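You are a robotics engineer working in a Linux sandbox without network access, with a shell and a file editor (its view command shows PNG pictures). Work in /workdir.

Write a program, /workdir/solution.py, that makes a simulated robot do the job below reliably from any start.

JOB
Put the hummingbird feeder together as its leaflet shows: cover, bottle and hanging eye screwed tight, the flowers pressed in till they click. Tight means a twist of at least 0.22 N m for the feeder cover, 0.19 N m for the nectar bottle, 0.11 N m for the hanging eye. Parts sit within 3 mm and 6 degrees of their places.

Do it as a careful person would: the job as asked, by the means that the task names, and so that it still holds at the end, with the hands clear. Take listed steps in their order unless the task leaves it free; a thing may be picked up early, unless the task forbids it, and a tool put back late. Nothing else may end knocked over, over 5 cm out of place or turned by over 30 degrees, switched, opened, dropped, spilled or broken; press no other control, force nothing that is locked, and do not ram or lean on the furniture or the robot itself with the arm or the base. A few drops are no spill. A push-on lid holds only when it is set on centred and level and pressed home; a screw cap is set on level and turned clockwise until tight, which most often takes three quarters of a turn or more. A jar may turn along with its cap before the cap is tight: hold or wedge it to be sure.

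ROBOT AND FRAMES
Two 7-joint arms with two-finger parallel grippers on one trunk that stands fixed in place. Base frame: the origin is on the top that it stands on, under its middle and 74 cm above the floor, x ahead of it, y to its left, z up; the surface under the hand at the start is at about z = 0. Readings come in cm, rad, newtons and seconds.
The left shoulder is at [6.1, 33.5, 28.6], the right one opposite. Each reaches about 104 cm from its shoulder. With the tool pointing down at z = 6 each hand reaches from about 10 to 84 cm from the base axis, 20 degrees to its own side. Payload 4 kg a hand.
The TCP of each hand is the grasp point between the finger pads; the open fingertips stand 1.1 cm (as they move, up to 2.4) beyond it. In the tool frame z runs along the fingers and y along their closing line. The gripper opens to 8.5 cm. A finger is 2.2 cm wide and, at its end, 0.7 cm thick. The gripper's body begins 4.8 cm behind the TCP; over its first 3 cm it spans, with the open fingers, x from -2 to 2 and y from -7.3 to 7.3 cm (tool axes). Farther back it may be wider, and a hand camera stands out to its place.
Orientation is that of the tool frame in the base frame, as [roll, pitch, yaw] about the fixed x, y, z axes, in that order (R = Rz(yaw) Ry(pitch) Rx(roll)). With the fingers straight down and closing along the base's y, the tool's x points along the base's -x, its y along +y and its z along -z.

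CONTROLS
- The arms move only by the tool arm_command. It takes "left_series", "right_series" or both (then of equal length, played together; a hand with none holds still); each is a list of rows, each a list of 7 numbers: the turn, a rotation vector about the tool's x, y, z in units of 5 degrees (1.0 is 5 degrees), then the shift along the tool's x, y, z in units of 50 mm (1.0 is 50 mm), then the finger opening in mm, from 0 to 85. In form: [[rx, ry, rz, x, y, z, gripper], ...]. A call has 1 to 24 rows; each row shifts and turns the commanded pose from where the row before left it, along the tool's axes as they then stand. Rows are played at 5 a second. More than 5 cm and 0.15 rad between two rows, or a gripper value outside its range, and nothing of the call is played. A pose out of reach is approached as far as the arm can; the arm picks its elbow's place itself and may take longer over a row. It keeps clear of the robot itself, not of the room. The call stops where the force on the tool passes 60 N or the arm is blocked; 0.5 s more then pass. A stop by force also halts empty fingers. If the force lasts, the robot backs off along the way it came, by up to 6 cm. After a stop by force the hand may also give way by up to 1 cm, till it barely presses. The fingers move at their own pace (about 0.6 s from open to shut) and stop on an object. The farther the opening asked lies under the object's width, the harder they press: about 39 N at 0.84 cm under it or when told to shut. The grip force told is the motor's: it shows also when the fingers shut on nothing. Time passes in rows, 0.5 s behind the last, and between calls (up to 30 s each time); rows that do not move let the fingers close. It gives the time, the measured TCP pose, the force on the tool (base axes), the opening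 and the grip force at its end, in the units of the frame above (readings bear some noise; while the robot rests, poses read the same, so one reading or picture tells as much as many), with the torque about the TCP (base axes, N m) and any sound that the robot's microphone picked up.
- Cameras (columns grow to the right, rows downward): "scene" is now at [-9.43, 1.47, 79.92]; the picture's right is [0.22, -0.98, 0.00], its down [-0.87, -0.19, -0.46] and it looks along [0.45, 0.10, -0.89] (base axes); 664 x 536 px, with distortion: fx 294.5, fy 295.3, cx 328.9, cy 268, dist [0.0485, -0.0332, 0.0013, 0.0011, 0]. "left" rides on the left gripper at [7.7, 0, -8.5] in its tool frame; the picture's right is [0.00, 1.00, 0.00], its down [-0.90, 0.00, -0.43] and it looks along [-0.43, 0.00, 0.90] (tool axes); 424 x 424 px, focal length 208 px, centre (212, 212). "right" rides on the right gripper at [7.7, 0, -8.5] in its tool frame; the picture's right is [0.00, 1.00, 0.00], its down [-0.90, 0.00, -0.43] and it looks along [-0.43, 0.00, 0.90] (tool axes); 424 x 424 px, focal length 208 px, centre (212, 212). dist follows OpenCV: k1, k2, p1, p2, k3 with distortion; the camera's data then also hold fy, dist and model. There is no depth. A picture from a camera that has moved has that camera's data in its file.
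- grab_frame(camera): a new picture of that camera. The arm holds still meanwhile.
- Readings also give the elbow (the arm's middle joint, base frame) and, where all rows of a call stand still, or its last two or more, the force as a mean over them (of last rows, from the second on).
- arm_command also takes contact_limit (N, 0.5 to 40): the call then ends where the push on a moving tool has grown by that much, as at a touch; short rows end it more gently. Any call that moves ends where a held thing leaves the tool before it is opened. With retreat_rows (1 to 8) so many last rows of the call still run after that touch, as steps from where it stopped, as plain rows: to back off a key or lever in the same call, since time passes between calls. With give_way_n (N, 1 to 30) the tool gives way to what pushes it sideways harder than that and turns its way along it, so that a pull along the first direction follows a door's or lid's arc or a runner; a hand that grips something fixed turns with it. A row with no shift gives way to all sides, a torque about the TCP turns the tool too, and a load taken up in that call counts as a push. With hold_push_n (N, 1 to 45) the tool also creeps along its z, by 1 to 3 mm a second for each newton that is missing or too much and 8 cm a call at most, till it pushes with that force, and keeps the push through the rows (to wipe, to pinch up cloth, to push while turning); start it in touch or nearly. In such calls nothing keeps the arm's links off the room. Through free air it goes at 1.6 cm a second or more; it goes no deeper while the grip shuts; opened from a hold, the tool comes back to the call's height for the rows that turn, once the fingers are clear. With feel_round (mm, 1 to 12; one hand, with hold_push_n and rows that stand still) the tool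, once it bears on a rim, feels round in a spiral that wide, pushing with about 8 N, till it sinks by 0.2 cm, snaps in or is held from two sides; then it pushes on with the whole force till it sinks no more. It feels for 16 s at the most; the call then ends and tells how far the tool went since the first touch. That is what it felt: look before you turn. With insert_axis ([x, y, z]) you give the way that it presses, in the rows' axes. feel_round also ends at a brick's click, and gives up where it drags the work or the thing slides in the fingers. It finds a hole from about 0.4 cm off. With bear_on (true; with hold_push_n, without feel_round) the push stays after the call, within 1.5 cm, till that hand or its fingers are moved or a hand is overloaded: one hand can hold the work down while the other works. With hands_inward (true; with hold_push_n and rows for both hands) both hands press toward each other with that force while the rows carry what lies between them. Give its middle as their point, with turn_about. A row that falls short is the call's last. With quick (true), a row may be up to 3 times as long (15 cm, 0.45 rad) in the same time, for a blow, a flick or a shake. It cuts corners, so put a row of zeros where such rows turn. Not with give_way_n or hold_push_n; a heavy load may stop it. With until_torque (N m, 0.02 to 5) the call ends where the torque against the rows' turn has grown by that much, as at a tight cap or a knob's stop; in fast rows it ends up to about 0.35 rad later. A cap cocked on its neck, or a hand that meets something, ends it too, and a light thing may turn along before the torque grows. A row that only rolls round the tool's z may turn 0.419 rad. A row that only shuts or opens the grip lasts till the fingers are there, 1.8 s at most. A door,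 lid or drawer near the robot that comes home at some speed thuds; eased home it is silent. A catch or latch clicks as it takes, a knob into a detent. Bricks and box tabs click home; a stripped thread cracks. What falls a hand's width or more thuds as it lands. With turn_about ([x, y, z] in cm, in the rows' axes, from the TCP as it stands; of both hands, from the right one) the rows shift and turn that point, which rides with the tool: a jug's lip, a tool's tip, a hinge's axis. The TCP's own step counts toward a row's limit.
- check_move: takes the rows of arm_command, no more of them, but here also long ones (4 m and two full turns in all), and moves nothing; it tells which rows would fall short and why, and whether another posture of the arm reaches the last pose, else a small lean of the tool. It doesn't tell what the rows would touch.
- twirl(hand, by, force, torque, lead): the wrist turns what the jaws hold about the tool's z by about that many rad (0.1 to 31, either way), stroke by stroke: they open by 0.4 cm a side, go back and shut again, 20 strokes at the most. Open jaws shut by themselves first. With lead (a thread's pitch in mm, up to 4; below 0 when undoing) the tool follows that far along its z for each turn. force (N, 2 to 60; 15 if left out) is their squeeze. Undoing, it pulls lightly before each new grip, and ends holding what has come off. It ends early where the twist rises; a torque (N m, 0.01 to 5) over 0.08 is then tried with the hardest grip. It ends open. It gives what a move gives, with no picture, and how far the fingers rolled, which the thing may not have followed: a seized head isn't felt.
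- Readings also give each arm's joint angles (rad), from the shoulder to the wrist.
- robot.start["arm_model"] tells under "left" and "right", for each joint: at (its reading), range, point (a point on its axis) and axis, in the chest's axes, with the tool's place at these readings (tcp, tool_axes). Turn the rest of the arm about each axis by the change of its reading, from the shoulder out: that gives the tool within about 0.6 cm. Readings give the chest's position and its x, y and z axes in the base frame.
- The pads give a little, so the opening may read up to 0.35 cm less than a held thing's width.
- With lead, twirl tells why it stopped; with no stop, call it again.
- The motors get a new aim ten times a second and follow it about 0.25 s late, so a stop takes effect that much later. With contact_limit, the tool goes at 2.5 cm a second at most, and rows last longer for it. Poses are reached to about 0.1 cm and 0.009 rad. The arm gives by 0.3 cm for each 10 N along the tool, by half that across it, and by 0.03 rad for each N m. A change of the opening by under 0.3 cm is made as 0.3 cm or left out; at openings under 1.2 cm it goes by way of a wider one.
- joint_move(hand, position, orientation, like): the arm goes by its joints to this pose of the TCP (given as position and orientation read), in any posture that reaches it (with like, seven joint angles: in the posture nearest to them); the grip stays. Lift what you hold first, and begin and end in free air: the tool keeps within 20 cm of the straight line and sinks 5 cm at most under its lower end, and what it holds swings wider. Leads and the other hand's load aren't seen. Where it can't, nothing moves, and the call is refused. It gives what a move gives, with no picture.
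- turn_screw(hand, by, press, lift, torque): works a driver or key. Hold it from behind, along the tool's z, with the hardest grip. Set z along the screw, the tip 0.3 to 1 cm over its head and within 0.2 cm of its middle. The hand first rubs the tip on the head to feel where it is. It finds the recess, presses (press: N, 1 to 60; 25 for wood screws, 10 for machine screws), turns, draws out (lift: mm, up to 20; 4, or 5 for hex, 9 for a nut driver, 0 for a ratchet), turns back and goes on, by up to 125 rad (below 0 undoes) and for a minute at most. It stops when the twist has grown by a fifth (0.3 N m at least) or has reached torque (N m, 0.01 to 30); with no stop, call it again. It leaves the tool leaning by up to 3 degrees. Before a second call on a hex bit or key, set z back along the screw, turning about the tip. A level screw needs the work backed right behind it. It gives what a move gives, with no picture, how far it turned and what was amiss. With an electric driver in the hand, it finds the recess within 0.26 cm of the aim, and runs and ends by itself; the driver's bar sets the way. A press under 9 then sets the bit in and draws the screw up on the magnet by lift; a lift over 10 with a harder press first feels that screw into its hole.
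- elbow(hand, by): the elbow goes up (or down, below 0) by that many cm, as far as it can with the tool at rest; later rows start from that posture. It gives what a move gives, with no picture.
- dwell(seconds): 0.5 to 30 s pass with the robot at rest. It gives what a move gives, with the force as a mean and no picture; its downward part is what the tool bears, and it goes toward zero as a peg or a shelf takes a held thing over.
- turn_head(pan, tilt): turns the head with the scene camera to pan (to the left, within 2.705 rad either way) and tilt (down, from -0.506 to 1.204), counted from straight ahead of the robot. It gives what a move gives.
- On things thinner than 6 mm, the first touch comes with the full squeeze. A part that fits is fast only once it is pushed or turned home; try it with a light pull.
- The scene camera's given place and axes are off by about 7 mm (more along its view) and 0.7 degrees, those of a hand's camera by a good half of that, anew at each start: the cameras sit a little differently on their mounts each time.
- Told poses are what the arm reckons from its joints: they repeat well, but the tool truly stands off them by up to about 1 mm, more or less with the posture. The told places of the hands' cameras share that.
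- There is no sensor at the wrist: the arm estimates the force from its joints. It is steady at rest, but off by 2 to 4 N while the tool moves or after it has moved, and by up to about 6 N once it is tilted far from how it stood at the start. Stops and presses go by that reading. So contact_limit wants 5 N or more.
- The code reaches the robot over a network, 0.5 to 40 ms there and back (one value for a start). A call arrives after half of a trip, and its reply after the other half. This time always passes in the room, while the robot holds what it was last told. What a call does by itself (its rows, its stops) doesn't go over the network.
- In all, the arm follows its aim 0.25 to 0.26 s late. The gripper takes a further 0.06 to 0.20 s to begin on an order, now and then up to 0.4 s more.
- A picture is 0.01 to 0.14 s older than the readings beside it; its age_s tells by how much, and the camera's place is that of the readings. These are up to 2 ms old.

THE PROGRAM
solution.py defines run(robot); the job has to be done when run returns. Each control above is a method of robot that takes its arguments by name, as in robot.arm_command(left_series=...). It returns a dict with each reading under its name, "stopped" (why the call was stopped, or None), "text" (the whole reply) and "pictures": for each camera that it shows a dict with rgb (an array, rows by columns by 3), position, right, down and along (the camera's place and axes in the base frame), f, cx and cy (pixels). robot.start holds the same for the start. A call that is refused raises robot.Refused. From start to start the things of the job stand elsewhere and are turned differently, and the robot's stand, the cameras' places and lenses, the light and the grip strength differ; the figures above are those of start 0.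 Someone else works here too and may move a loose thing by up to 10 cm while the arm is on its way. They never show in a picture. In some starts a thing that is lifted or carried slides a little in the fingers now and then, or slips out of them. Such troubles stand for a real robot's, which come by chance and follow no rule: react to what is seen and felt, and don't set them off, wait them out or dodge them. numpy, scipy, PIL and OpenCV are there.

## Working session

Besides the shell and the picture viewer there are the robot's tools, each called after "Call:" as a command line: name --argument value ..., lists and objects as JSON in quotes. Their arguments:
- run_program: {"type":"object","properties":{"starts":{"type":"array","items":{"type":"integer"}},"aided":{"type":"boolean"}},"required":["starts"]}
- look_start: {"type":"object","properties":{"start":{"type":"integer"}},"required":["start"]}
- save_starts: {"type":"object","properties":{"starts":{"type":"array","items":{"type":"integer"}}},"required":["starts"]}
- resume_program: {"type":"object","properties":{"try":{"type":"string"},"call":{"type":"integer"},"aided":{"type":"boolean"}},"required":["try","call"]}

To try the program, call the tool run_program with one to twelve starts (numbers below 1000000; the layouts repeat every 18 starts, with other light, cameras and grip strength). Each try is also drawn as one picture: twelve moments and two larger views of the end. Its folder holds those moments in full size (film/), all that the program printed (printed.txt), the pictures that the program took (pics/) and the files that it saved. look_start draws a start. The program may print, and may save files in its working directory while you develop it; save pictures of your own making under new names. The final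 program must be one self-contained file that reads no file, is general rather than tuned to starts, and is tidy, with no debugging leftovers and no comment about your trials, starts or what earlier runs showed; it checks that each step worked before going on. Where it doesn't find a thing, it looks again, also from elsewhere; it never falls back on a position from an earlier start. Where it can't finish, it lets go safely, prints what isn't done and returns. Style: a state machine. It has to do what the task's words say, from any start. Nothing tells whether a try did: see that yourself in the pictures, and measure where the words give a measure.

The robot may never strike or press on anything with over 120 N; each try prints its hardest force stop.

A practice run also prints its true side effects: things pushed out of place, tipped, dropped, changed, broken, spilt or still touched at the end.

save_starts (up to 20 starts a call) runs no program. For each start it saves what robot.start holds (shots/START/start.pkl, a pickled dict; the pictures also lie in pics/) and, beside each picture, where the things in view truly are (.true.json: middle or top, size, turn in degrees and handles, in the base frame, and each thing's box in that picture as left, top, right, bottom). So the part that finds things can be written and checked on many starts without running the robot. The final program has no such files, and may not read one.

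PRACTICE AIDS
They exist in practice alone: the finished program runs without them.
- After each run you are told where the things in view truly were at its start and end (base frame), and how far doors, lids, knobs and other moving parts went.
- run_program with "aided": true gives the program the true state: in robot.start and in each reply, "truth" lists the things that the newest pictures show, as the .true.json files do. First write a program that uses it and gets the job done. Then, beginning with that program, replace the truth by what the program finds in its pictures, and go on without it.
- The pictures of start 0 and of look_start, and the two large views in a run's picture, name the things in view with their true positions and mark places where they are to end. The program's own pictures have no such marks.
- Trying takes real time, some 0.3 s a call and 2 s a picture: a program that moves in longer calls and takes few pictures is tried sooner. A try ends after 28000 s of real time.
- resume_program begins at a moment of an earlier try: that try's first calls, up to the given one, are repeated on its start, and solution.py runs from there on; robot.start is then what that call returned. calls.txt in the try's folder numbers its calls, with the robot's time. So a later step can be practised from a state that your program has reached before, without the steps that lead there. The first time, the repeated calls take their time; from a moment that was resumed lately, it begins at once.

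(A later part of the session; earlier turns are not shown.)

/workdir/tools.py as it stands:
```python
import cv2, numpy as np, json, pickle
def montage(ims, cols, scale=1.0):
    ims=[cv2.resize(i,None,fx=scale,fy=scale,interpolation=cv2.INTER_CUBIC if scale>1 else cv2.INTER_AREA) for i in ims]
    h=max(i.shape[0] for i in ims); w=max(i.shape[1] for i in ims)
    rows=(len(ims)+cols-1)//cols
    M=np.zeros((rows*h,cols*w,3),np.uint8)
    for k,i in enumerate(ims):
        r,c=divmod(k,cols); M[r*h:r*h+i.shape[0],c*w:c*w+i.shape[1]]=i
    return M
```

View /workdir/tmp/m0.png

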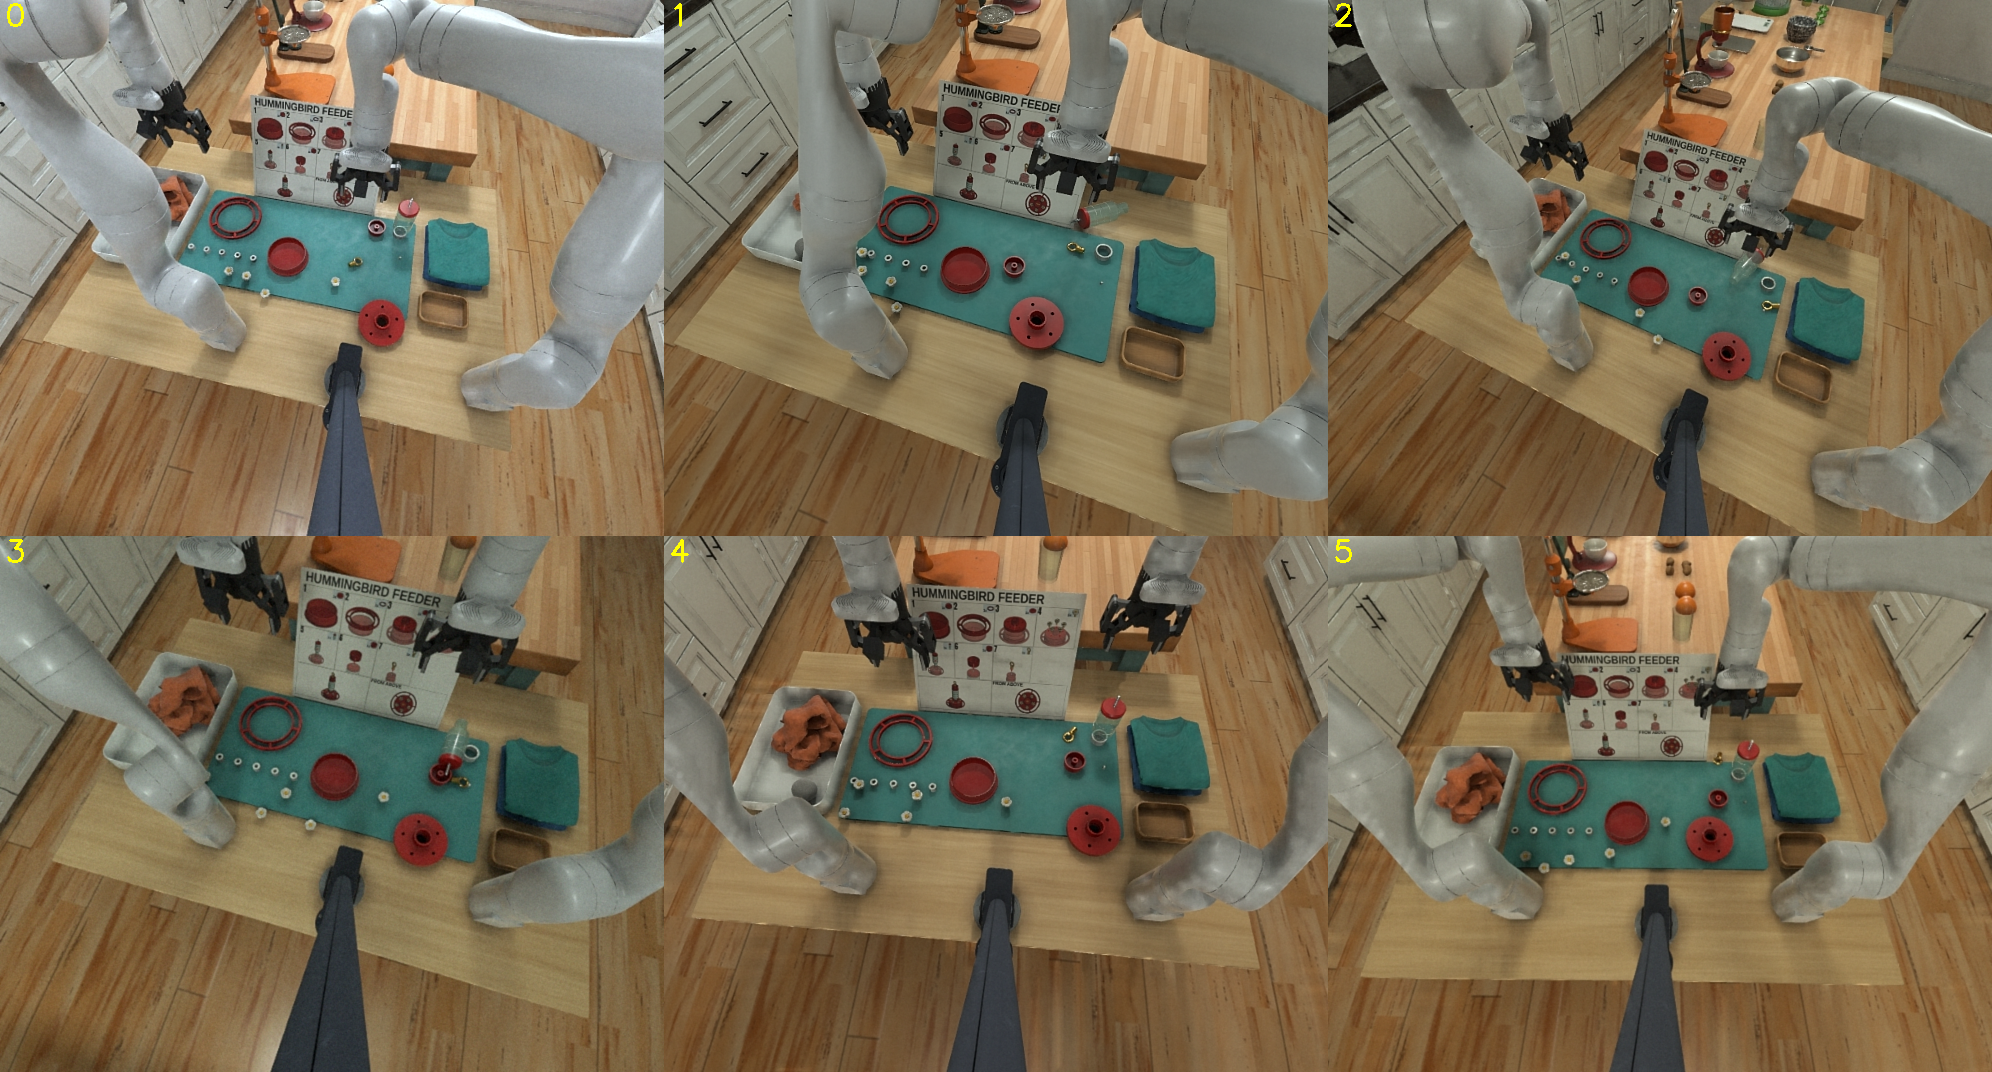

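```bash
cd /workdir; python3 -c "
import json,pickle
import numpy as np
for s in range(18):
    T={}
    for c in ['scene','left','right']:
        for t in json.load(open(f'shots/{s}/pics/000_{c}.true.json'))['things']:
            T[(t['name'],tuple(t.get('centre',[])))]=t
    b=[t for t in T.values() if t['name']=='teal board'][0]
    print('---',s,'board',b['centre'],b['yaw'])
    o=np.array(b['centre'])*[1,1,0]
    for n in ['nectar basin','perch ring','feeder cover','nectar bottle','ant moat','hanging eye','feeding flower']:
        print('  ',n[:14],' | '.join(str(np.round(np.array(t['centre'])-o,1).tolist())+f' y{t[\"yaw\"]:.0f} t{t[\"tilt\"]}' for t in T.values() if t['name']==n))
"
```

```text
--- 0 board [35.9, 21.0, 1.3] -90.0
   nectar basin [-4.5, 2.5, 2.6] y-90 t0
   perch ring [6.6, 23.5, 1.4] y-90 t0
   feeder cover [-19.0, -28.0, 2.4] y166 t6
   nectar bottle [11.5, -30.0, 9.3] y-90 t0
   ant moat [11.4, -22.5, 2.0] y89 t0
   hanging eye [-2.0, -18.1, 1.6] y44 t101
   feeding flower [-13.7, 12.2, 2.1] y-132 t0 | [-17.5, 5.5, 1.2] y133 t0 | [-10.1, -13.5, 2.1] y-103 t0 | [-13.2, 17.8, 2.1] y60 t0
--- 1 board [35.9, 21.0, 1.3] -90.0
   nectar basin [-4.5, 2.5, 2.6] y-90 t0
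   perch ring [6.6, 23.5, 1.4] y-90 t0
   feeder cover [-12.6, -18.2, 2.6] y-172 t0
   nectar bottle [22.5, -26.5, 2.8] y35 t90
   ant moat [0.0, -9.2, 2.0] y-20 t0
   hanging eye [10.8, -22.9, 1.6] y162 t101
   feeding flower [-8.0, 29.4, 2.1] y-11 t0 | [-12.9, 26.8, 2.1] y141 t0 | [-19.2, 14.4, 1.2] y-107 t0 | [-13.6, 18.4, 2.1] y149 t0 | [-10.3, 34.3, 2.1] y179 t0
--- 2 board [35.9, 21.0, 1.3] -90.0
   nectar basin [-4.5, 2.5, 2.6] y-90 t0
   perch ring [6.6, 23.5, 1.4] y-90 t0
   feeder cover [-14.7, -25.0, 2.6] y80 t0
   nectar bottle [14.6, -22.6, 3.7] y73 t90
   ant moat [-1.6, -12.2, 2.0] y91 t0
   hanging eye [4.7, -32.3, 1.6] y-164 t101
   feeding flower [-11.9, 22.8, 2.1] y-4 t0 | [-6.0, 30.7, 2.1] y-177 t0 | [-18.5, -7.0, 1.2] y-44 t0 | [-17.7, 25.7, 1.2] y121 t0 | [-13.8, 0.7, 2.1] y177 t0
--- 3 board [30.9, 6.0, 1.3] -90.0
   nectar basin [-4.5, 2.5, 2.6] y-90 t0
   perch ring [6.6, 23.5, 1.4] y-90 t0
   feeder cover [-15.0, -21.4, 2.6] y106 t0
   nectar bottle [10.6, -25.3, 3.8] y-6 t90
   ant moat [3.0, -23.2, 2.0] y-90 t0
   hanging eye [2.8, -28.6, 1.6] y3 t96
   feeding flower [-13.5, 33.6, 2.1] y-176 t0 | [-12.6, 12.8, 2.1] y-110 t0 | [-18.8, 17.2, 1.2] y-98 t0 | [-18.6, 4.8, 1.2] y173 t0 | [-7.2, -10.7, 2.1] y-96 t0
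--- 4 board [35.9, 6.0, 1.3] -90.0
   nectar basin [-4.5, 2.5, 2.6] y-90 t0
   perch ring [6.6, 23.5, 1.4] y-90 t0
   feeder cover [-15.3, -27.5, 2.6] y-33 t0
   nectar bottle [11.5, -30.0, 9.3] y-90 t0
   ant moat [3.0, -23.2, 2.0] y-90 t0
   hanging eye [11.7, -22.2, 1.6] y-124 t101
   feeding flower [-16.1, 17.3, 2.1] y99 t0 | [-10.3, -6.3, 2.1] y0 t0 | [-8.6, 30.7, 2.1] y55 t0 | [-10.3, 15.8, 2.1] y-58 t0 | [-16.4, 32.3, 2.1] y-89 t0
--- 5 board [30.9, 6.0, 1.3] -90.0
   nectar basin [-4.5, 2.5, 2.6] y-90 t0
   perch ring [6.6, 23.5, 1.4] y-90 t0
   feeder cover [-8.9, -20.0, 2.6] y84 t0
   nectar bottle [11.5, -30.0, 9.3] y-90 t0
   ant moat [3.0, -23.2, 2.0] y-90 t0
   hanging eye [17.8, -24.7, 1.1] y-108 t82
   feeding flower [-14.7, 27.9, 2.1] y-35 t0 | [-15.6, 16.6, 2.1] y-85 t0 | [-13.8, 6.3, 2.1] y-30 t0 | [-4.7, -8.2, 2.1] y-100 t0 | [-17.5, 22.9, 1.2] y-24 t0
--- 6 board [30.9, 6.0, 1.3] -90.0
   nectar basin [-4.5, 2.5, 2.6] y-90 t0
   perch ring [6.6, 23.5, 1.4] y-90 t0
   feeder cover [-15.4, -15.7, 2.6] y-156 t0
   nectar bottle [11.5, -30.0, 9.3] y-90 t0
   ant moat [-0.3, -23.5, 2.0] y-124 t0
   hanging eye [9.8, -24.9, 1.6] y12 t101
   feeding flower [-12.7, 26.1, 2.1] y-45 t0 | [-15.9, 31.4, 2.1] y-35 t0 | [-17.6, 24.5, 1.2] y66 t0 | [-17.6, 5.7, 1.2] y-131 t0 | [-13.0, 14.5, 2.1] y69 t0
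--- 7 board [30.9, 6.0, 1.3] -90.0
   nectar basin [-4.5, 2.5, 2.6] y-90 t0
   perch ring [6.6, 23.5, 1.4] y-90 t0
   feeder cover [-11.1, -17.8, 2.6] y-86 t0
   nectar bottle [18.1, -28.3, 3.5] y-67 t99
   ant moat [2.5, -24.8, 2.0] y89 t0
   hanging eye [9.1, -25.7, 1.6] y139 t101
   feeding flower [-8.1, 19.3, 2.1] y-46 t0 | [-11.8, 24.2, 2.1] y-128 t0 | [-18.5, 6.5, 1.2] y-172 t0 | [-13.2, 12.0, 2.1] y-123 t0 | [-13.2, 29.9, 2.1] y89 t0
--- 8 board [35.9, 21.0, 1.3] -90.0
   nectar basin [-4.5, 2.5, 2.6] y-90 t0
   perch ring [6.6, 23.5, 1.4] y-90 t0
   feeder cover [-13.4, -19.5, 2.6] y87 t0
   nectar bottle [11.5, -30.0, 9.3] y-90 t0
   ant moat [-1.7, -15.6, 2.0] y156 t0
   hanging eye [10.9, -22.0, 1.6] y71 t101
   feeding flower [-14.3, 12.7, 2.1] y-148 t0 | [-9.2, 27.4, 2.1] y32 t0 | [-18.1, 25.8, 1.2] y-69 t91 | [-11.3, 33.0, 2.1] y62 t0 | [-18.8, 4.2, 1.2] y-103 t0
--- 9 board [30.9, 6.0, 1.3] -90.0
   nectar basin [-4.5, 2.5, 2.6] y-90 t0
   perch ring [6.6, 23.5, 1.4] y-90 t0
   feeder cover [-9.9, -22.9, 2.6] y109 t0
   nectar bottle [11.5, -30.0, 9.3] y-90 t0
   ant moat [3.0, -23.2, 2.0] y-90 t0
   hanging eye [10.3, -24.0, 1.6] y113 t101
   feeding flower [-17.4, 20.4, 1.2] y-144 t0 | [-12.9, 31.0, 2.1] y142 t0 | [-15.6, 6.4, 2.1] y134 t0 | [-4.7, -8.5, 2.1] y-124 t0 | [-16.7, 12.9, 2.1] y60 t0
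--- 10 board [35.9, 21.0, 1.3] -90.0
   nectar basin [-4.5, 2.5, 2.6] y-90 t0
   perch ring [6.6, 26.1, 1.4] y179 t0
   feeder cover [-16.7, -28.0, 2.6] y-156 t0
   nectar bottle [16.7, -28.6, 3.8] y85 t90
   ant moat [-2.4, -14.4, 2.0] y116 t0
   hanging eye [9.8, -27.0, 1.6] y-91 t101
   feeding flower [-11.2, 26.5, 2.1] y1 t0 | [-14.2, 11.4, 2.1] y-83 t0 | [-14.3, 16.2, 2.1] y150 t0 | [-14.9, 30.7, 2.1] y-36 t0 | [-15.4, 0.8, 2.1] y168 t0
--- 11 board [30.9, 6.0, 1.3] -90.0
   nectar basin [-4.5, 2.5, 2.6] y-90 t0
   perch ring [6.6, 23.5, 1.4] y-90 t0
   feeder cover [-8.4, -22.6, 2.6] y-82 t0
   nectar bottle [15.4, -24.8, 3.7] y74 t91
   ant moat [3.0, -23.2, 2.0] y-90 t0
   hanging eye [17.9, -32.3, 0.9] y-9 t88
   feeding flower [-16.5, 3.1, 2.1] y167 t0 | [-15.2, 26.5, 2.1] y131 t0 | [-15.4, -10.9, 2.1] y-60 t0 | [-18.7, 19.8, 1.2] y-89 t90 | [-12.0, 33.3, 2.1] y133 t0
--- 12 board [30.9, 6.0, 1.3] -90.0
   nectar basin [-4.5, 2.5, 2.6] y-90 t0
   perch ring [6.6, 23.5, 1.4] y-90 t0
   feeder cover [-13.4, -14.5, 2.6] y55 t0
   nectar bottle [11.5, -30.0, 9.3] y-90 t0
   ant moat [0.3, -26.7, 2.0] y-6 t0
   hanging eye [11.5, -23.5, 1.6] y-119 t101
   feeding flower [-16.7, 31.1, 2.1] y-141 t0 | [-14.1, 26.5, 2.1] y149 t0 | [-18.8, 18.6, 1.2] y-54 t0 | [-12.8, 20.1, 2.1] y-46 t0 | [-16.4, 11.3, 2.1] y160 t0
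--- 13 board [30.9, 6.0, 1.3] -90.0
   nectar basin [-4.5, 2.5, 2.6] y-90 t0
   perch ring [6.6, 23.5, 1.4] y-90 t0
   feeder cover [-9.3, -19.1, 2.6] y76 t0
   nectar bottle [11.5, -30.0, 9.3] y-90 t0
   ant moat [3.0, -23.2, 2.0] y-90 t0
   hanging eye [4.2, -28.9, 1.6] y116 t99
   feeding flower [-12.6, 15.3, 2.1] y-2 t0 | [-12.9, 24.5, 2.1] y-90 t0 | [-5.0, 18.7, 2.1] y136 t0 | [-8.1, 14.5, 2.1] y85 t0 | [-18.0, 6.8, 1.2] y134 t0
--- 14 board [30.9, 6.0, 1.3] -90.0
   nectar basin [-4.5, 2.5, 2.6] y-90 t0
   perch ring [6.6, 23.5, 1.4] y-90 t0
   feeder cover [-14.9, -12.5, 2.6] y-8 t0
   nectar bottle [11.5, -30.0, 9.3] y-90 t0
   ant moat [0.6, -27.0, 2.0] y0 t0
   hanging eye [-2.8, -20.2, 1.6] y26 t101
   feeding flower [-12.9, 14.1, 2.1] y-85 t0 | [-15.2, 29.0, 2.1] y-5 t0 | [-11.9, 21.0, 2.1] y-142 t0 | [-18.1, -2.3, 1.2] y75 t0 | [-16.2, 18.7, 2.1] y-7 t0
--- 15 board [30.9, 16.0, 1.3] -90.0
   nectar basin [-4.5, 2.5, 2.6] y-90 t0
   perch ring [6.6, 23.5, 1.4] y-90 t0
   feeder cover [-14.3, -17.5, 2.6] y-6 t0
   nectar bottle [11.5, -30.0, 9.3] y-90 t0
   ant moat [-1.7, -12.5, 2.0] y25 t0
   hanging eye [2.5, -31.0, 3.3] y-90 t0
   feeding flower [-14.3, 21.4, 2.1] y-175 t0 | [-17.4, 10.4, 1.2] y-177 t0 | [-8.3, 20.8, 2.1] y-75 t0 | [-12.3, 16.6, 2.1] y-103 t0
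--- 16 board [30.9, 6.0, 1.3] -90.0
   nectar basin [-4.5, 2.5, 2.6] y-90 t0
   perch ring [6.6, 23.5, 1.4] y-90 t0
   feeder cover [-9.8, -15.5, 2.6] y56 t0
   nectar bottle [11.5, -30.0, 9.3] y-90 t0
   ant moat [3.0, -23.2, 2.0] y-90 t0
   hanging eye [-0.4, -30.2, 1.6] y-15 t101
   feeding flower [-13.3, 33.7, 2.1] y127 t0 | [-17.4, 27.0, 1.2] y32 t0 | [-14.4, 19.7, 2.1] y63 t0 | [-18.6, 5.3, 1.2] y-57 t0 | [-15.7, -2.0, 2.1] y-78 t0
--- 17 board [30.9, 16.0, 1.3] -90.0
   nectar basin [-4.5, 2.5, 2.6] y-90 t0
   perch ring [6.6, 23.5, 1.4] y-90 t0
   feeder cover [-17.3, -28.4, 2.6] y-177 t8
   nectar bottle [19.0, -26.6, 3.3] y18 t95
   ant moat [-3.1, -13.9, 2.0] y-167 t0
   hanging eye [2.5, -31.0, 3.3] y-90 t0
   feeding flower [-14.8, 17.9, 2.1] y103 t0 | [-5.0, 30.7, 2.1] y-147 t0 | [-15.0, 10.3, 2.1] y-102 t0
```

Call:
look_start --start 4

```text
t: 0.0
left_position: [40.45, 21.87, 30.73]
left_orientation: [3.14, 0.0, 3.141]
left_ft_force: [0.0, 0.0, 0.0]
left_wrist_torque: [0.0, 0.0, 0.0]
left_finger_gap: 8.53
left_grip_force: 0.0
left_joint angles: [-0.668, 0.511, -1.487, 1.677, 0.515, 1.438, 2.258]
left_elbow: [21.11, 46.31, 65.59]
right_position: [49.44, -22.56, 29.41]
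right_orientation: [3.14, 0.0, 3.14]
right_ft_force: [0.0, 0.0, 0.0]
right_wrist_torque: [0.0, 0.0, 0.0]
right_finger_gap: 8.53
right_grip_force: 0.0
right_joint angles: [-0.436, 0.583, -1.143, 1.452, 0.527, 1.442, 2.429]
right_elbow: [26.1, -43.41, 63.99]
chest position: [-0.01, -0.02, 28.59]
chest axes: [[1.0, -0.0004, 0.0], [0.0004, 1.0, 0.0], [0.0, 0.0, 1.0]]
head pan, tilt: [0.075, 1.155]
pictures: runs/002_start4/pics/000_scene.png, runs/002_start4/pics/000_right.png, runs/002_start4/pics/000_left.png
```

View /workdir/runs/002_start4/pics/000_scene.png

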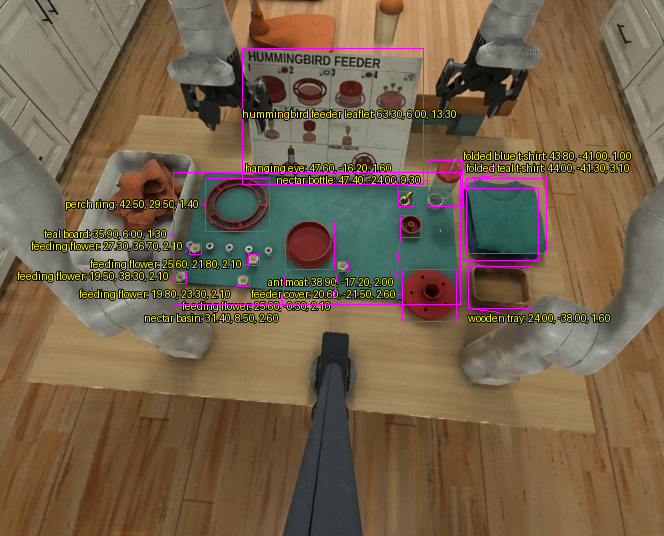

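```bash
cd /workdir; cat > lib0.py <<'E'
import numpy as np, cv2, time, pickle
from scipy.spatial.transform import Rotation as Rot
def Rz(a): return Rot.from_euler('z',a).as_matrix()
def Ry(a): return Rot.from_euler('y',a).as_matrix()
def Rx(a): return Rot.from_euler('x',a).as_matrix()
DOWN=np.diag([-1.,1.,-1.])
def down(yaw=0.): return Rz(yaw)@DOWN
class B:
    def __init__(s,robot):
        s.r=robot; s.last=robot.start; s.gap={h:min(85,robot.start[h+'_finger_gap']*10) for h in('left','right')}; s.n=0
    def pose(s,h):
        return np.array(s.last[h+'_position'],float),Rot.from_euler('xyz',s.last[h+'_orientation']).as_matrix()
    def rows(s,h,p1,R1=None,gap=None,step=3.5,astep=0.12,start=None):
        p0,R0=start or s.pose(h)
        if R1 is None: R1=R0
        if gap is not None: s.gap[h]=gap
        rv=Rot.from_matrix(R0.T@R1).as_rotvec(); d=np.array(p1,float)-p0
        n=int(max(1,np.ceil(np.linalg.norm(d)/step),np.ceil(np.linalg.norm(rv)/astep)))
        out=[];R=R0
        for i in range(n):
            out.append([*(np.degrees(rv/n)/5),*(R.T@d/n/5),s.gap[h]]); R=R@Rot.from_rotvec(rv/n).as_matrix()
        return [[float(v) for v in r] for r in out]
    def cmd(s,h,rows,**k):
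        for i in range(0,len(rows),24):
            s.last=s.r.arm_command(**{h+'_series':rows[i:i+24]},**k)
            if s.last['stopped']: print('STOP',s.last['stopped']); break
        return s.last
    def go(s,h,p,R=None,gap=None,step=3.5,astep=0.12,**k):
        return s.cmd(h,s.rows(h,p,R,gap,step,astep),**k)
    def pic(s,c,name=None):
        r=s.r.grab_frame(camera=c); p=r['pictures'][c]
        if name:
            cv2.imwrite(name+'.png',p['rgb'][:,:,::-1]); pickle.dump(p,open(name+'.pkl','wb'))
        return p
    def look(s,h,target,dist,R,name=None,axis=(-0.55,0,0.835)):
        a=np.array(axis);a=a/np.linalg.norm(a)
        cam=np.array(target)-dist*(R@a)
        s.go(h,cam-R@np.array([7.7,0,-8.5]),R)
        return s.pic(h,name)
E
cat lib0.py > solution.py; cat >> solution.py <<'E'
def run(robot):
    b=B(robot)
    T={t['name']:t for t in robot.start['truth']} if isinstance(robot.start['truth'],list) else robot.start['truth']
    print(robot.start['truth'])
    t0=time.time()
    R=Ry(-0.35)@DOWN
    b.look('left',(63,6,13),38,R,'leaf_all',axis=(-0.62,0,0.785))
    print(b.last['text'], b.last.keys(), time.time()-t0)
    k=0
    for z,x in((19,67),(12,62),(5,57)):
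        for y in (19,10,1,-7):
            b.look('left',(x,y,z),19,R,f'leaf{k}',axis=(-0.62,0,0.785)); k+=1
            print(b.last['t'],b.pose('left')[0],time.time()-t0)
E
```

```text
(no output)
```

Call:
run_program --starts '[4]' --aided true

```text
start 4: the program ran to its end; ended at 24 s after 26 calls; force stops 0; side effects: none; picture: runs/003_start4/film.png
truly, at the start (base frame, cm): perch ring middle [42.5, 29.5, 1.4], turned -90.0 degrees; ant moat middle [38.9, -17.2, 2.0], turned -90.0 degrees; feeder cover middle [20.6, -21.5, 2.6], turned -33.0 degrees; feeding flower middle [19.8, 23.3, 2.1], turned 99.0 degrees; feeding flower middle [25.6, -0.3, 2.1], turned 0.0 degrees; feeding flower middle [27.3, 36.7, 2.1], turned 55.0 degrees; feeding flower middle [25.6, 21.8, 2.1], turned -58.0 degrees; feeding flower middle [19.5, 38.3, 2.1], turned -89.0 degrees; nectar bottle middle [47.4, -24.0, 9.3], turned -90.0 degrees; hanging eye middle [47.6, -16.2, 1.6], turned -124.0 degrees; folded teal t-shirt middle [44.0, -41.3, 3.1], turned -89.0 degrees; nectar basin middle [31.4, 8.5, 2.6], turned -90.0 degrees; folded blue t-shirt middle [43.8, -41.0, 1.0], turned -91.0 degrees; teal board middle [35.9, 6.0, 1.3], turned -90.0 degrees; hummingbird feeder leaflet middle [63.3, 6.0, 13.3], turned -90.0 degrees; wooden tray middle [24.0, -38.0, 1.6], turned -90.0 degrees
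truly, at the end (base frame, cm): perch ring middle [42.5, 29.5, 1.4], turned -90.0 degrees; ant moat middle [38.9, -17.2, 2.0], turned -90.0 degrees; feeder cover middle [20.6, -21.5, 2.6], turned -33.0 degrees; feeding flower middle [19.8, 23.3, 2.1], turned 99.0 degrees; feeding flower middle [25.6, -0.3, 2.1], turned 0.0 degrees; feeding flower middle [27.3, 36.7, 2.1], turned 55.0 degrees; feeding flower middle [25.6, 21.8, 2.1], turned -58.0 degrees; feeding flower middle [19.5, 38.3, 2.1], turned -89.0 degrees; nectar bottle middle [47.4, -24.0, 9.3], turned -90.0 degrees; hanging eye middle [47.6, -16.2, 1.6], turned -124.0 degrees; hummingbird feeder leaflet middle [63.3, 6.0, 13.3], turned -90.0 degrees; teal board middle [35.9, 6.0, 1.3], turned -90.0 degrees; nectar basin middle [31.4, 8.5, 2.6], turned -90.0 degrees; folded teal t-shirt middle [44.0, -41.3, 3.1], turned -89.0 degrees; folded blue t-shirt middle [43.8, -41.0, 1.0], turned -91.0 degrees; juice glass middle [90.0, -7.0, 20.5], turned 180.0 degrees
p_z': [2.1, 4.2]}, {'name': 'nectar basin', 'centre': [31.4, 8.5, 2.6], 'size': [12.6, 12.6, 3.4], 'yaw': -90.0, 'tilt': 0, 'foot_top_z': [0.9, 4.3]}, {'name': 'folded blue t-shirt', 'centre': [43.8, -41.0, 1.0], 'size': [18.9, 22.9, 2.1], 'yaw': -91.0, 'tilt': 0, 'foot_top_z': [-0.2, 2.2]}, {'name': 'teal board', 'centre': [35.9, 6.0, 1.3], 'size': [70.0, 34.0, 2.5], 'yaw': -90.0, 'tilt': 0, 'foot_top_z': [0.0, 2.5]}, {'name': 'hummingbird feeder leaflet', 'centre': [63.3, 6.0, 13.3], 'size': [42.0, 19.3, 26.5], 'yaw': -90.0, 'tilt': 0, 'foot_top_z': [0.0, 26.5]}, {'name': 'wooden tray', 'centre': [24.0, -38.0, 1.6], 'size': [13.0, 9.2, 3.2], 'yaw': -90.0, 'tilt': 0, 'foot_top_z': [0.0, 3.2]}]
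t: 2.3
left_position: [40.85, 6.11, 27.64]
left_orientation: [-3.14, 0.351, 3.14]
left_ft_force: [0.2, 0.3, 0.1]
left_wrist_torque: [-0.05, 0.18, 0.06]
left_finger_gap: 8.53
left_grip_force: 0.1
left_joint angles: [-0.047, 0.415, -1.208, 1.798, 0.784, 1.138, 1.721]
left_elbow: [22.31, 34.7, 67.3]
right_position: [49.45, -22.54, 29.41]
right_orientation: [3.14, 0.0, 3.14]
right_ft_force: [0.0, 0.0, -0.1]
right_wrist_torque: [-0.01, 0.01, -0.01]
right_finger_gap: 8.53
right_grip_force: 0.0
right_joint angles: [-0.436, 0.583, -1.143, 1.452, 0.527, 1.442, 2.429]
right_elbow: [26.1, -43.41, 63.99]
left joints allow a turn about the tool's z of: [1.745, -5.061]
chest position: [-0.01, -0.02, 28.59]
chest axes: [[1.0, 0.0, 0.0], [0.0, 1.0, 0.0], [0.0, 0.0, 1.0]]
head pan, tilt: [0.075, 1.155] dict_keys(['stopped', 'text', 't', 'left_position', 'left_orientation', 'left_ft_force', 'left_wrist_torque', 'left_finger_gap', 'left_grip_force', 'left_joint angles', 'left_elbow', 'right_position', 'right_orientation', 'right_ft_force', 'right_wrist_torque', 'right_finger_gap', 'right_grip_force', 'right_joint angles', 'right_elbow', "left joints allow a turn about the tool's z of", 'chest position', 'chest axes', 'head pan, tilt', 'truth', 'pictures']) 2.5087223052978516
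5.0 [60.76 18.91 23.61] 5.437079191207886
6.2 [61.02 10.07 23.59] 6.8149237632751465
8.1 [60.98  1.14 23.68] 8.865120887756348
9.4 [60.89 -7.03 23.55] 10.422054052352905
12.3 [56.05 18.87 16.52] 13.659961938858032
14.2 [55.96 10.13 16.68] 15.758953332901001
15.4 [55.94  0.95 16.59] 17.23380947113037
16.7 [55.93 -7.01 16.63] 18.813016414642334
19.6 [51.14 18.83  9.61] 22.082738637924194
21.6 [50.9  10.13  9.62] 24.298434257507324
22.7 [50.98  1.    9.56] 25.97251057624817
24.0 [50.89 -7.02  9.59] 27.79676389694214
```

```bash
cd /workdir; ls runs/003_start4 runs/003_start4/pics | head -80; cat runs/003_start4/calls.txt | head; python3 -c "
from tools import *
import glob
d='runs/003_start4/'
fs=glob.glob(d+'**/leaf*.png',recursive=True); print(fs[:3])
import os
d=os.path.dirname(fs[0])+'/'
cv2.imwrite('tmp/a.png',cv2.resize(cv2.imread(d+'leaf_all.png')[::-1,::-1],None,fx=2.5,fy=2.5,interpolation=cv2.INTER_CUBIC))
cv2.imwrite('tmp/b.png',montage([cv2.imread(d+f'leaf{k}.png')[:300][::-1,::-1] for k in range(12)],4,1.2))
"
```

```text
runs/003_start4:
calls.txt
film
film.png
leaf0.pkl
leaf0.png
leaf1.pkl
leaf1.png
leaf10.pkl
leaf10.png
leaf11.pkl
leaf11.png
leaf2.pkl
leaf2.png
leaf3.pkl
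leaf3.png
leaf4.pkl
leaf4.png
leaf5.pkl
leaf5.png
leaf6.pkl
leaf6.png
leaf7.pkl
leaf7.png
leaf8.pkl
leaf8.png
leaf9.pkl
leaf9.png
leaf_all.pkl
leaf_all.png
pics
printed.txt
solution.py

runs/003_start4/pics:
000_left.json
000_left.png
000_right.json
000_right.png
000_scene.json
000_scene.png
002_left.json
002_left.png
005_left.json
005_left.png
007_left.json
007_left.png
009_left.json
009_left.png
011_left.json
011_left.png
014_left.json
014_left.png
016_left.json
016_left.png
018_left.json
018_left.png
020_left.json
020_left.png
023_left.json
023_left.png
025_left.json
025_left.png
027_left.json
027_left.png
029_left.json
029_left.png
1 2.3 s arm_command
2 2.3 s grab_frame
3 5.0 s arm_command
4 5.0 s grab_frame
5 6.2 s arm_command
6 6.2 s grab_frame
7 8.1 s arm_command
8 8.1 s grab_frame
9 9.4 s arm_command
10 9.4 s grab_frame
['runs/003_start4/leaf2.png', 'runs/003_start4/leaf7.png', 'runs/003_start4/leaf1.png']
```

View /workdir/tmp/a.png

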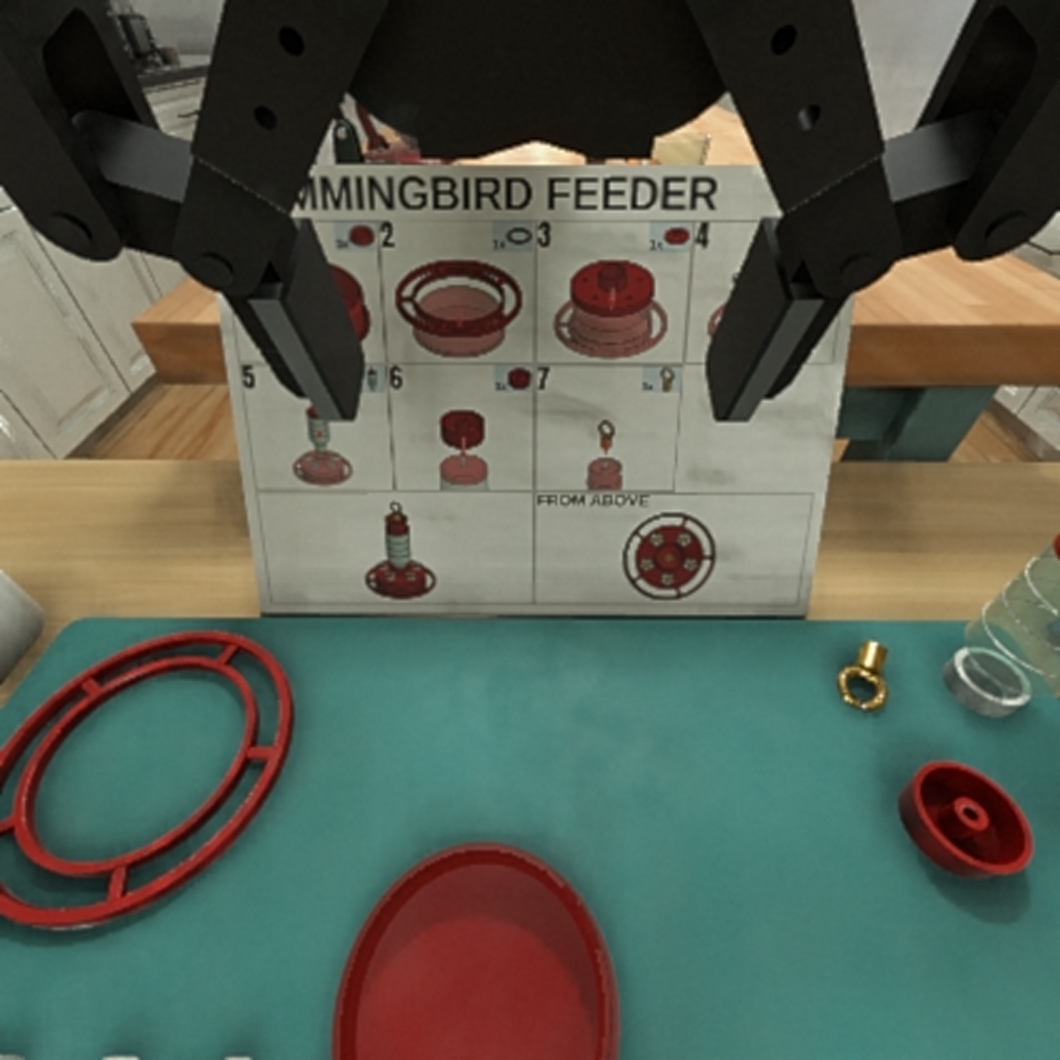

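View /workdir/tmp/b.png

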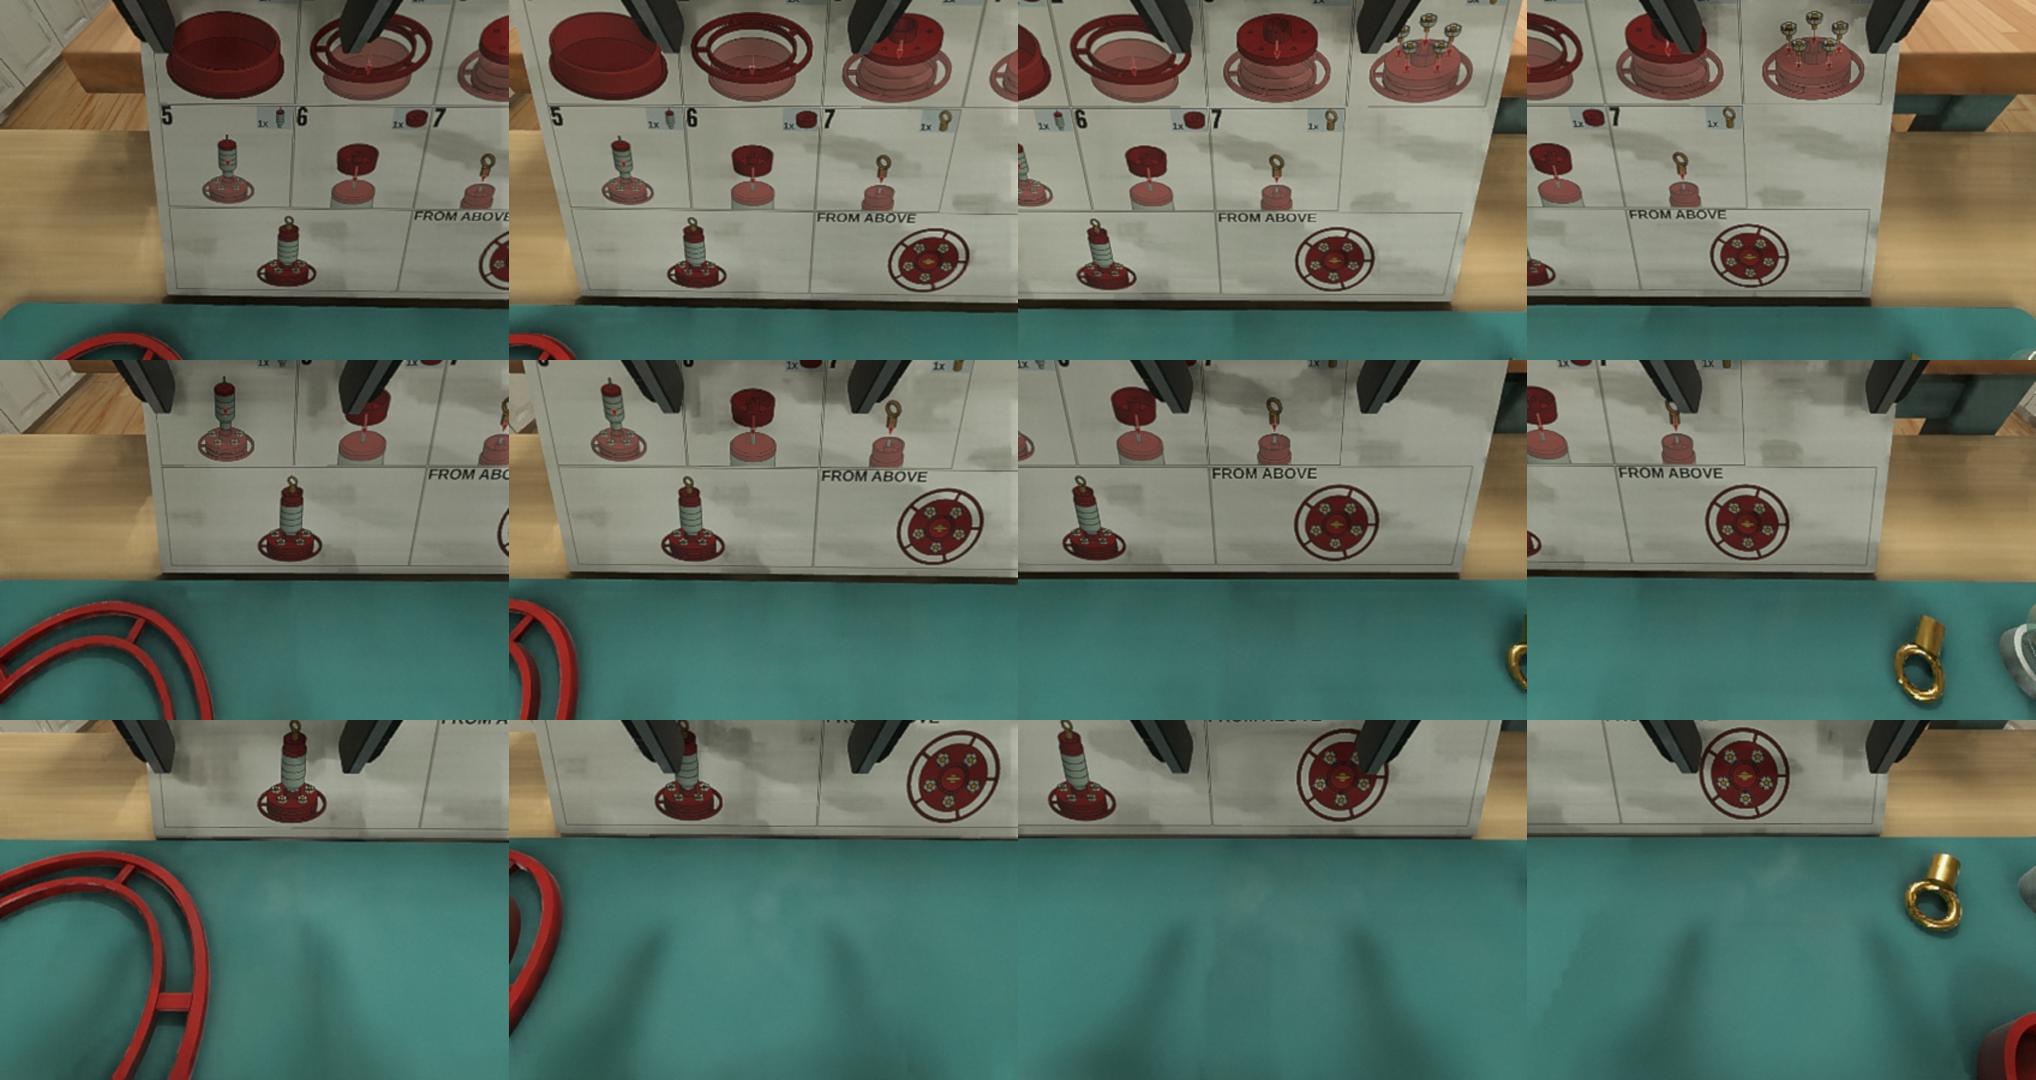

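```bash
cd /workdir; python3 -c "
from tools import *
d='runs/003_start4/'
f=lambda k:cv2.imread(d+f'leaf{k}.png')[::-1,::-1]
cv2.imwrite('tmp/a.png',montage([f(1)[90:380],f(3)[90:380]],1,3))
"
cat lib0.py > solution.py; cat >> solution.py <<'E'
def run(robot):
    b=B(robot)
    T={t['name']:t for t in robot.start['truth']}
    def views(h,name,c,lst):
        for k,(yaw,tilt,dist) in enumerate(lst):
            R=Rz(yaw)@Ry(-tilt)@DOWN
            a=np.array([-0.43,0,0.9]); cam=np.array(c)-dist*(R@a); p=cam-R@np.array([7.7,0,-8.5])
            p0=b.pose(h)[0]
            if k==0:
                b.go(h,[p0[0],p0[1],26]); b.go(h,[p[0],p[1],26],R)
            b.go(h,p,R); b.pic(h,f'{name}{k}'); print(name,k,p,b.pose(h)[0])
    views('left','ring',T['perch ring']['centre'],[(0,-0.44,24),(0,0.3,24),(0,0.6,26)])
    views('left','basin',T['nectar basin']['centre'],[(0,-0.44,20),(-1.2,0.3,22),(-1.4,0.75,24)])
    views('left','flower',[25.6,21.8,2.1],[(0,-0.44,16),(-1.4,0.3,16),(-1.4,0.6,18)])
    b.go('left',[35,35,30],DOWN)
    views('right','cover',T['feeder cover']['centre'],[(0,-0.44,20),(1.4,0.3,22),(1.4,0.75,25)])
    views('right','moat',T['ant moat']['centre'],[(0,-0.44,16),(0,0.3,16),(0,0.6,19)])
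    views('right','eye',T['hanging eye']['centre'],[(-0.6,-0.1,16),(-0.6,0.3,16)])
    views('right','bottle',[47.4,-24,9],[(0,0.4,24),(0,0.9,22)])
    views('right','bottletop',[47.4,-24,16],[(0,0.9,17),(0,0.2,17),(0,-0.44,17)])
    views('right','bottlebot',[47.4,-24,3],[(0,0.55,20)])
E
```

```text
(no output)
```

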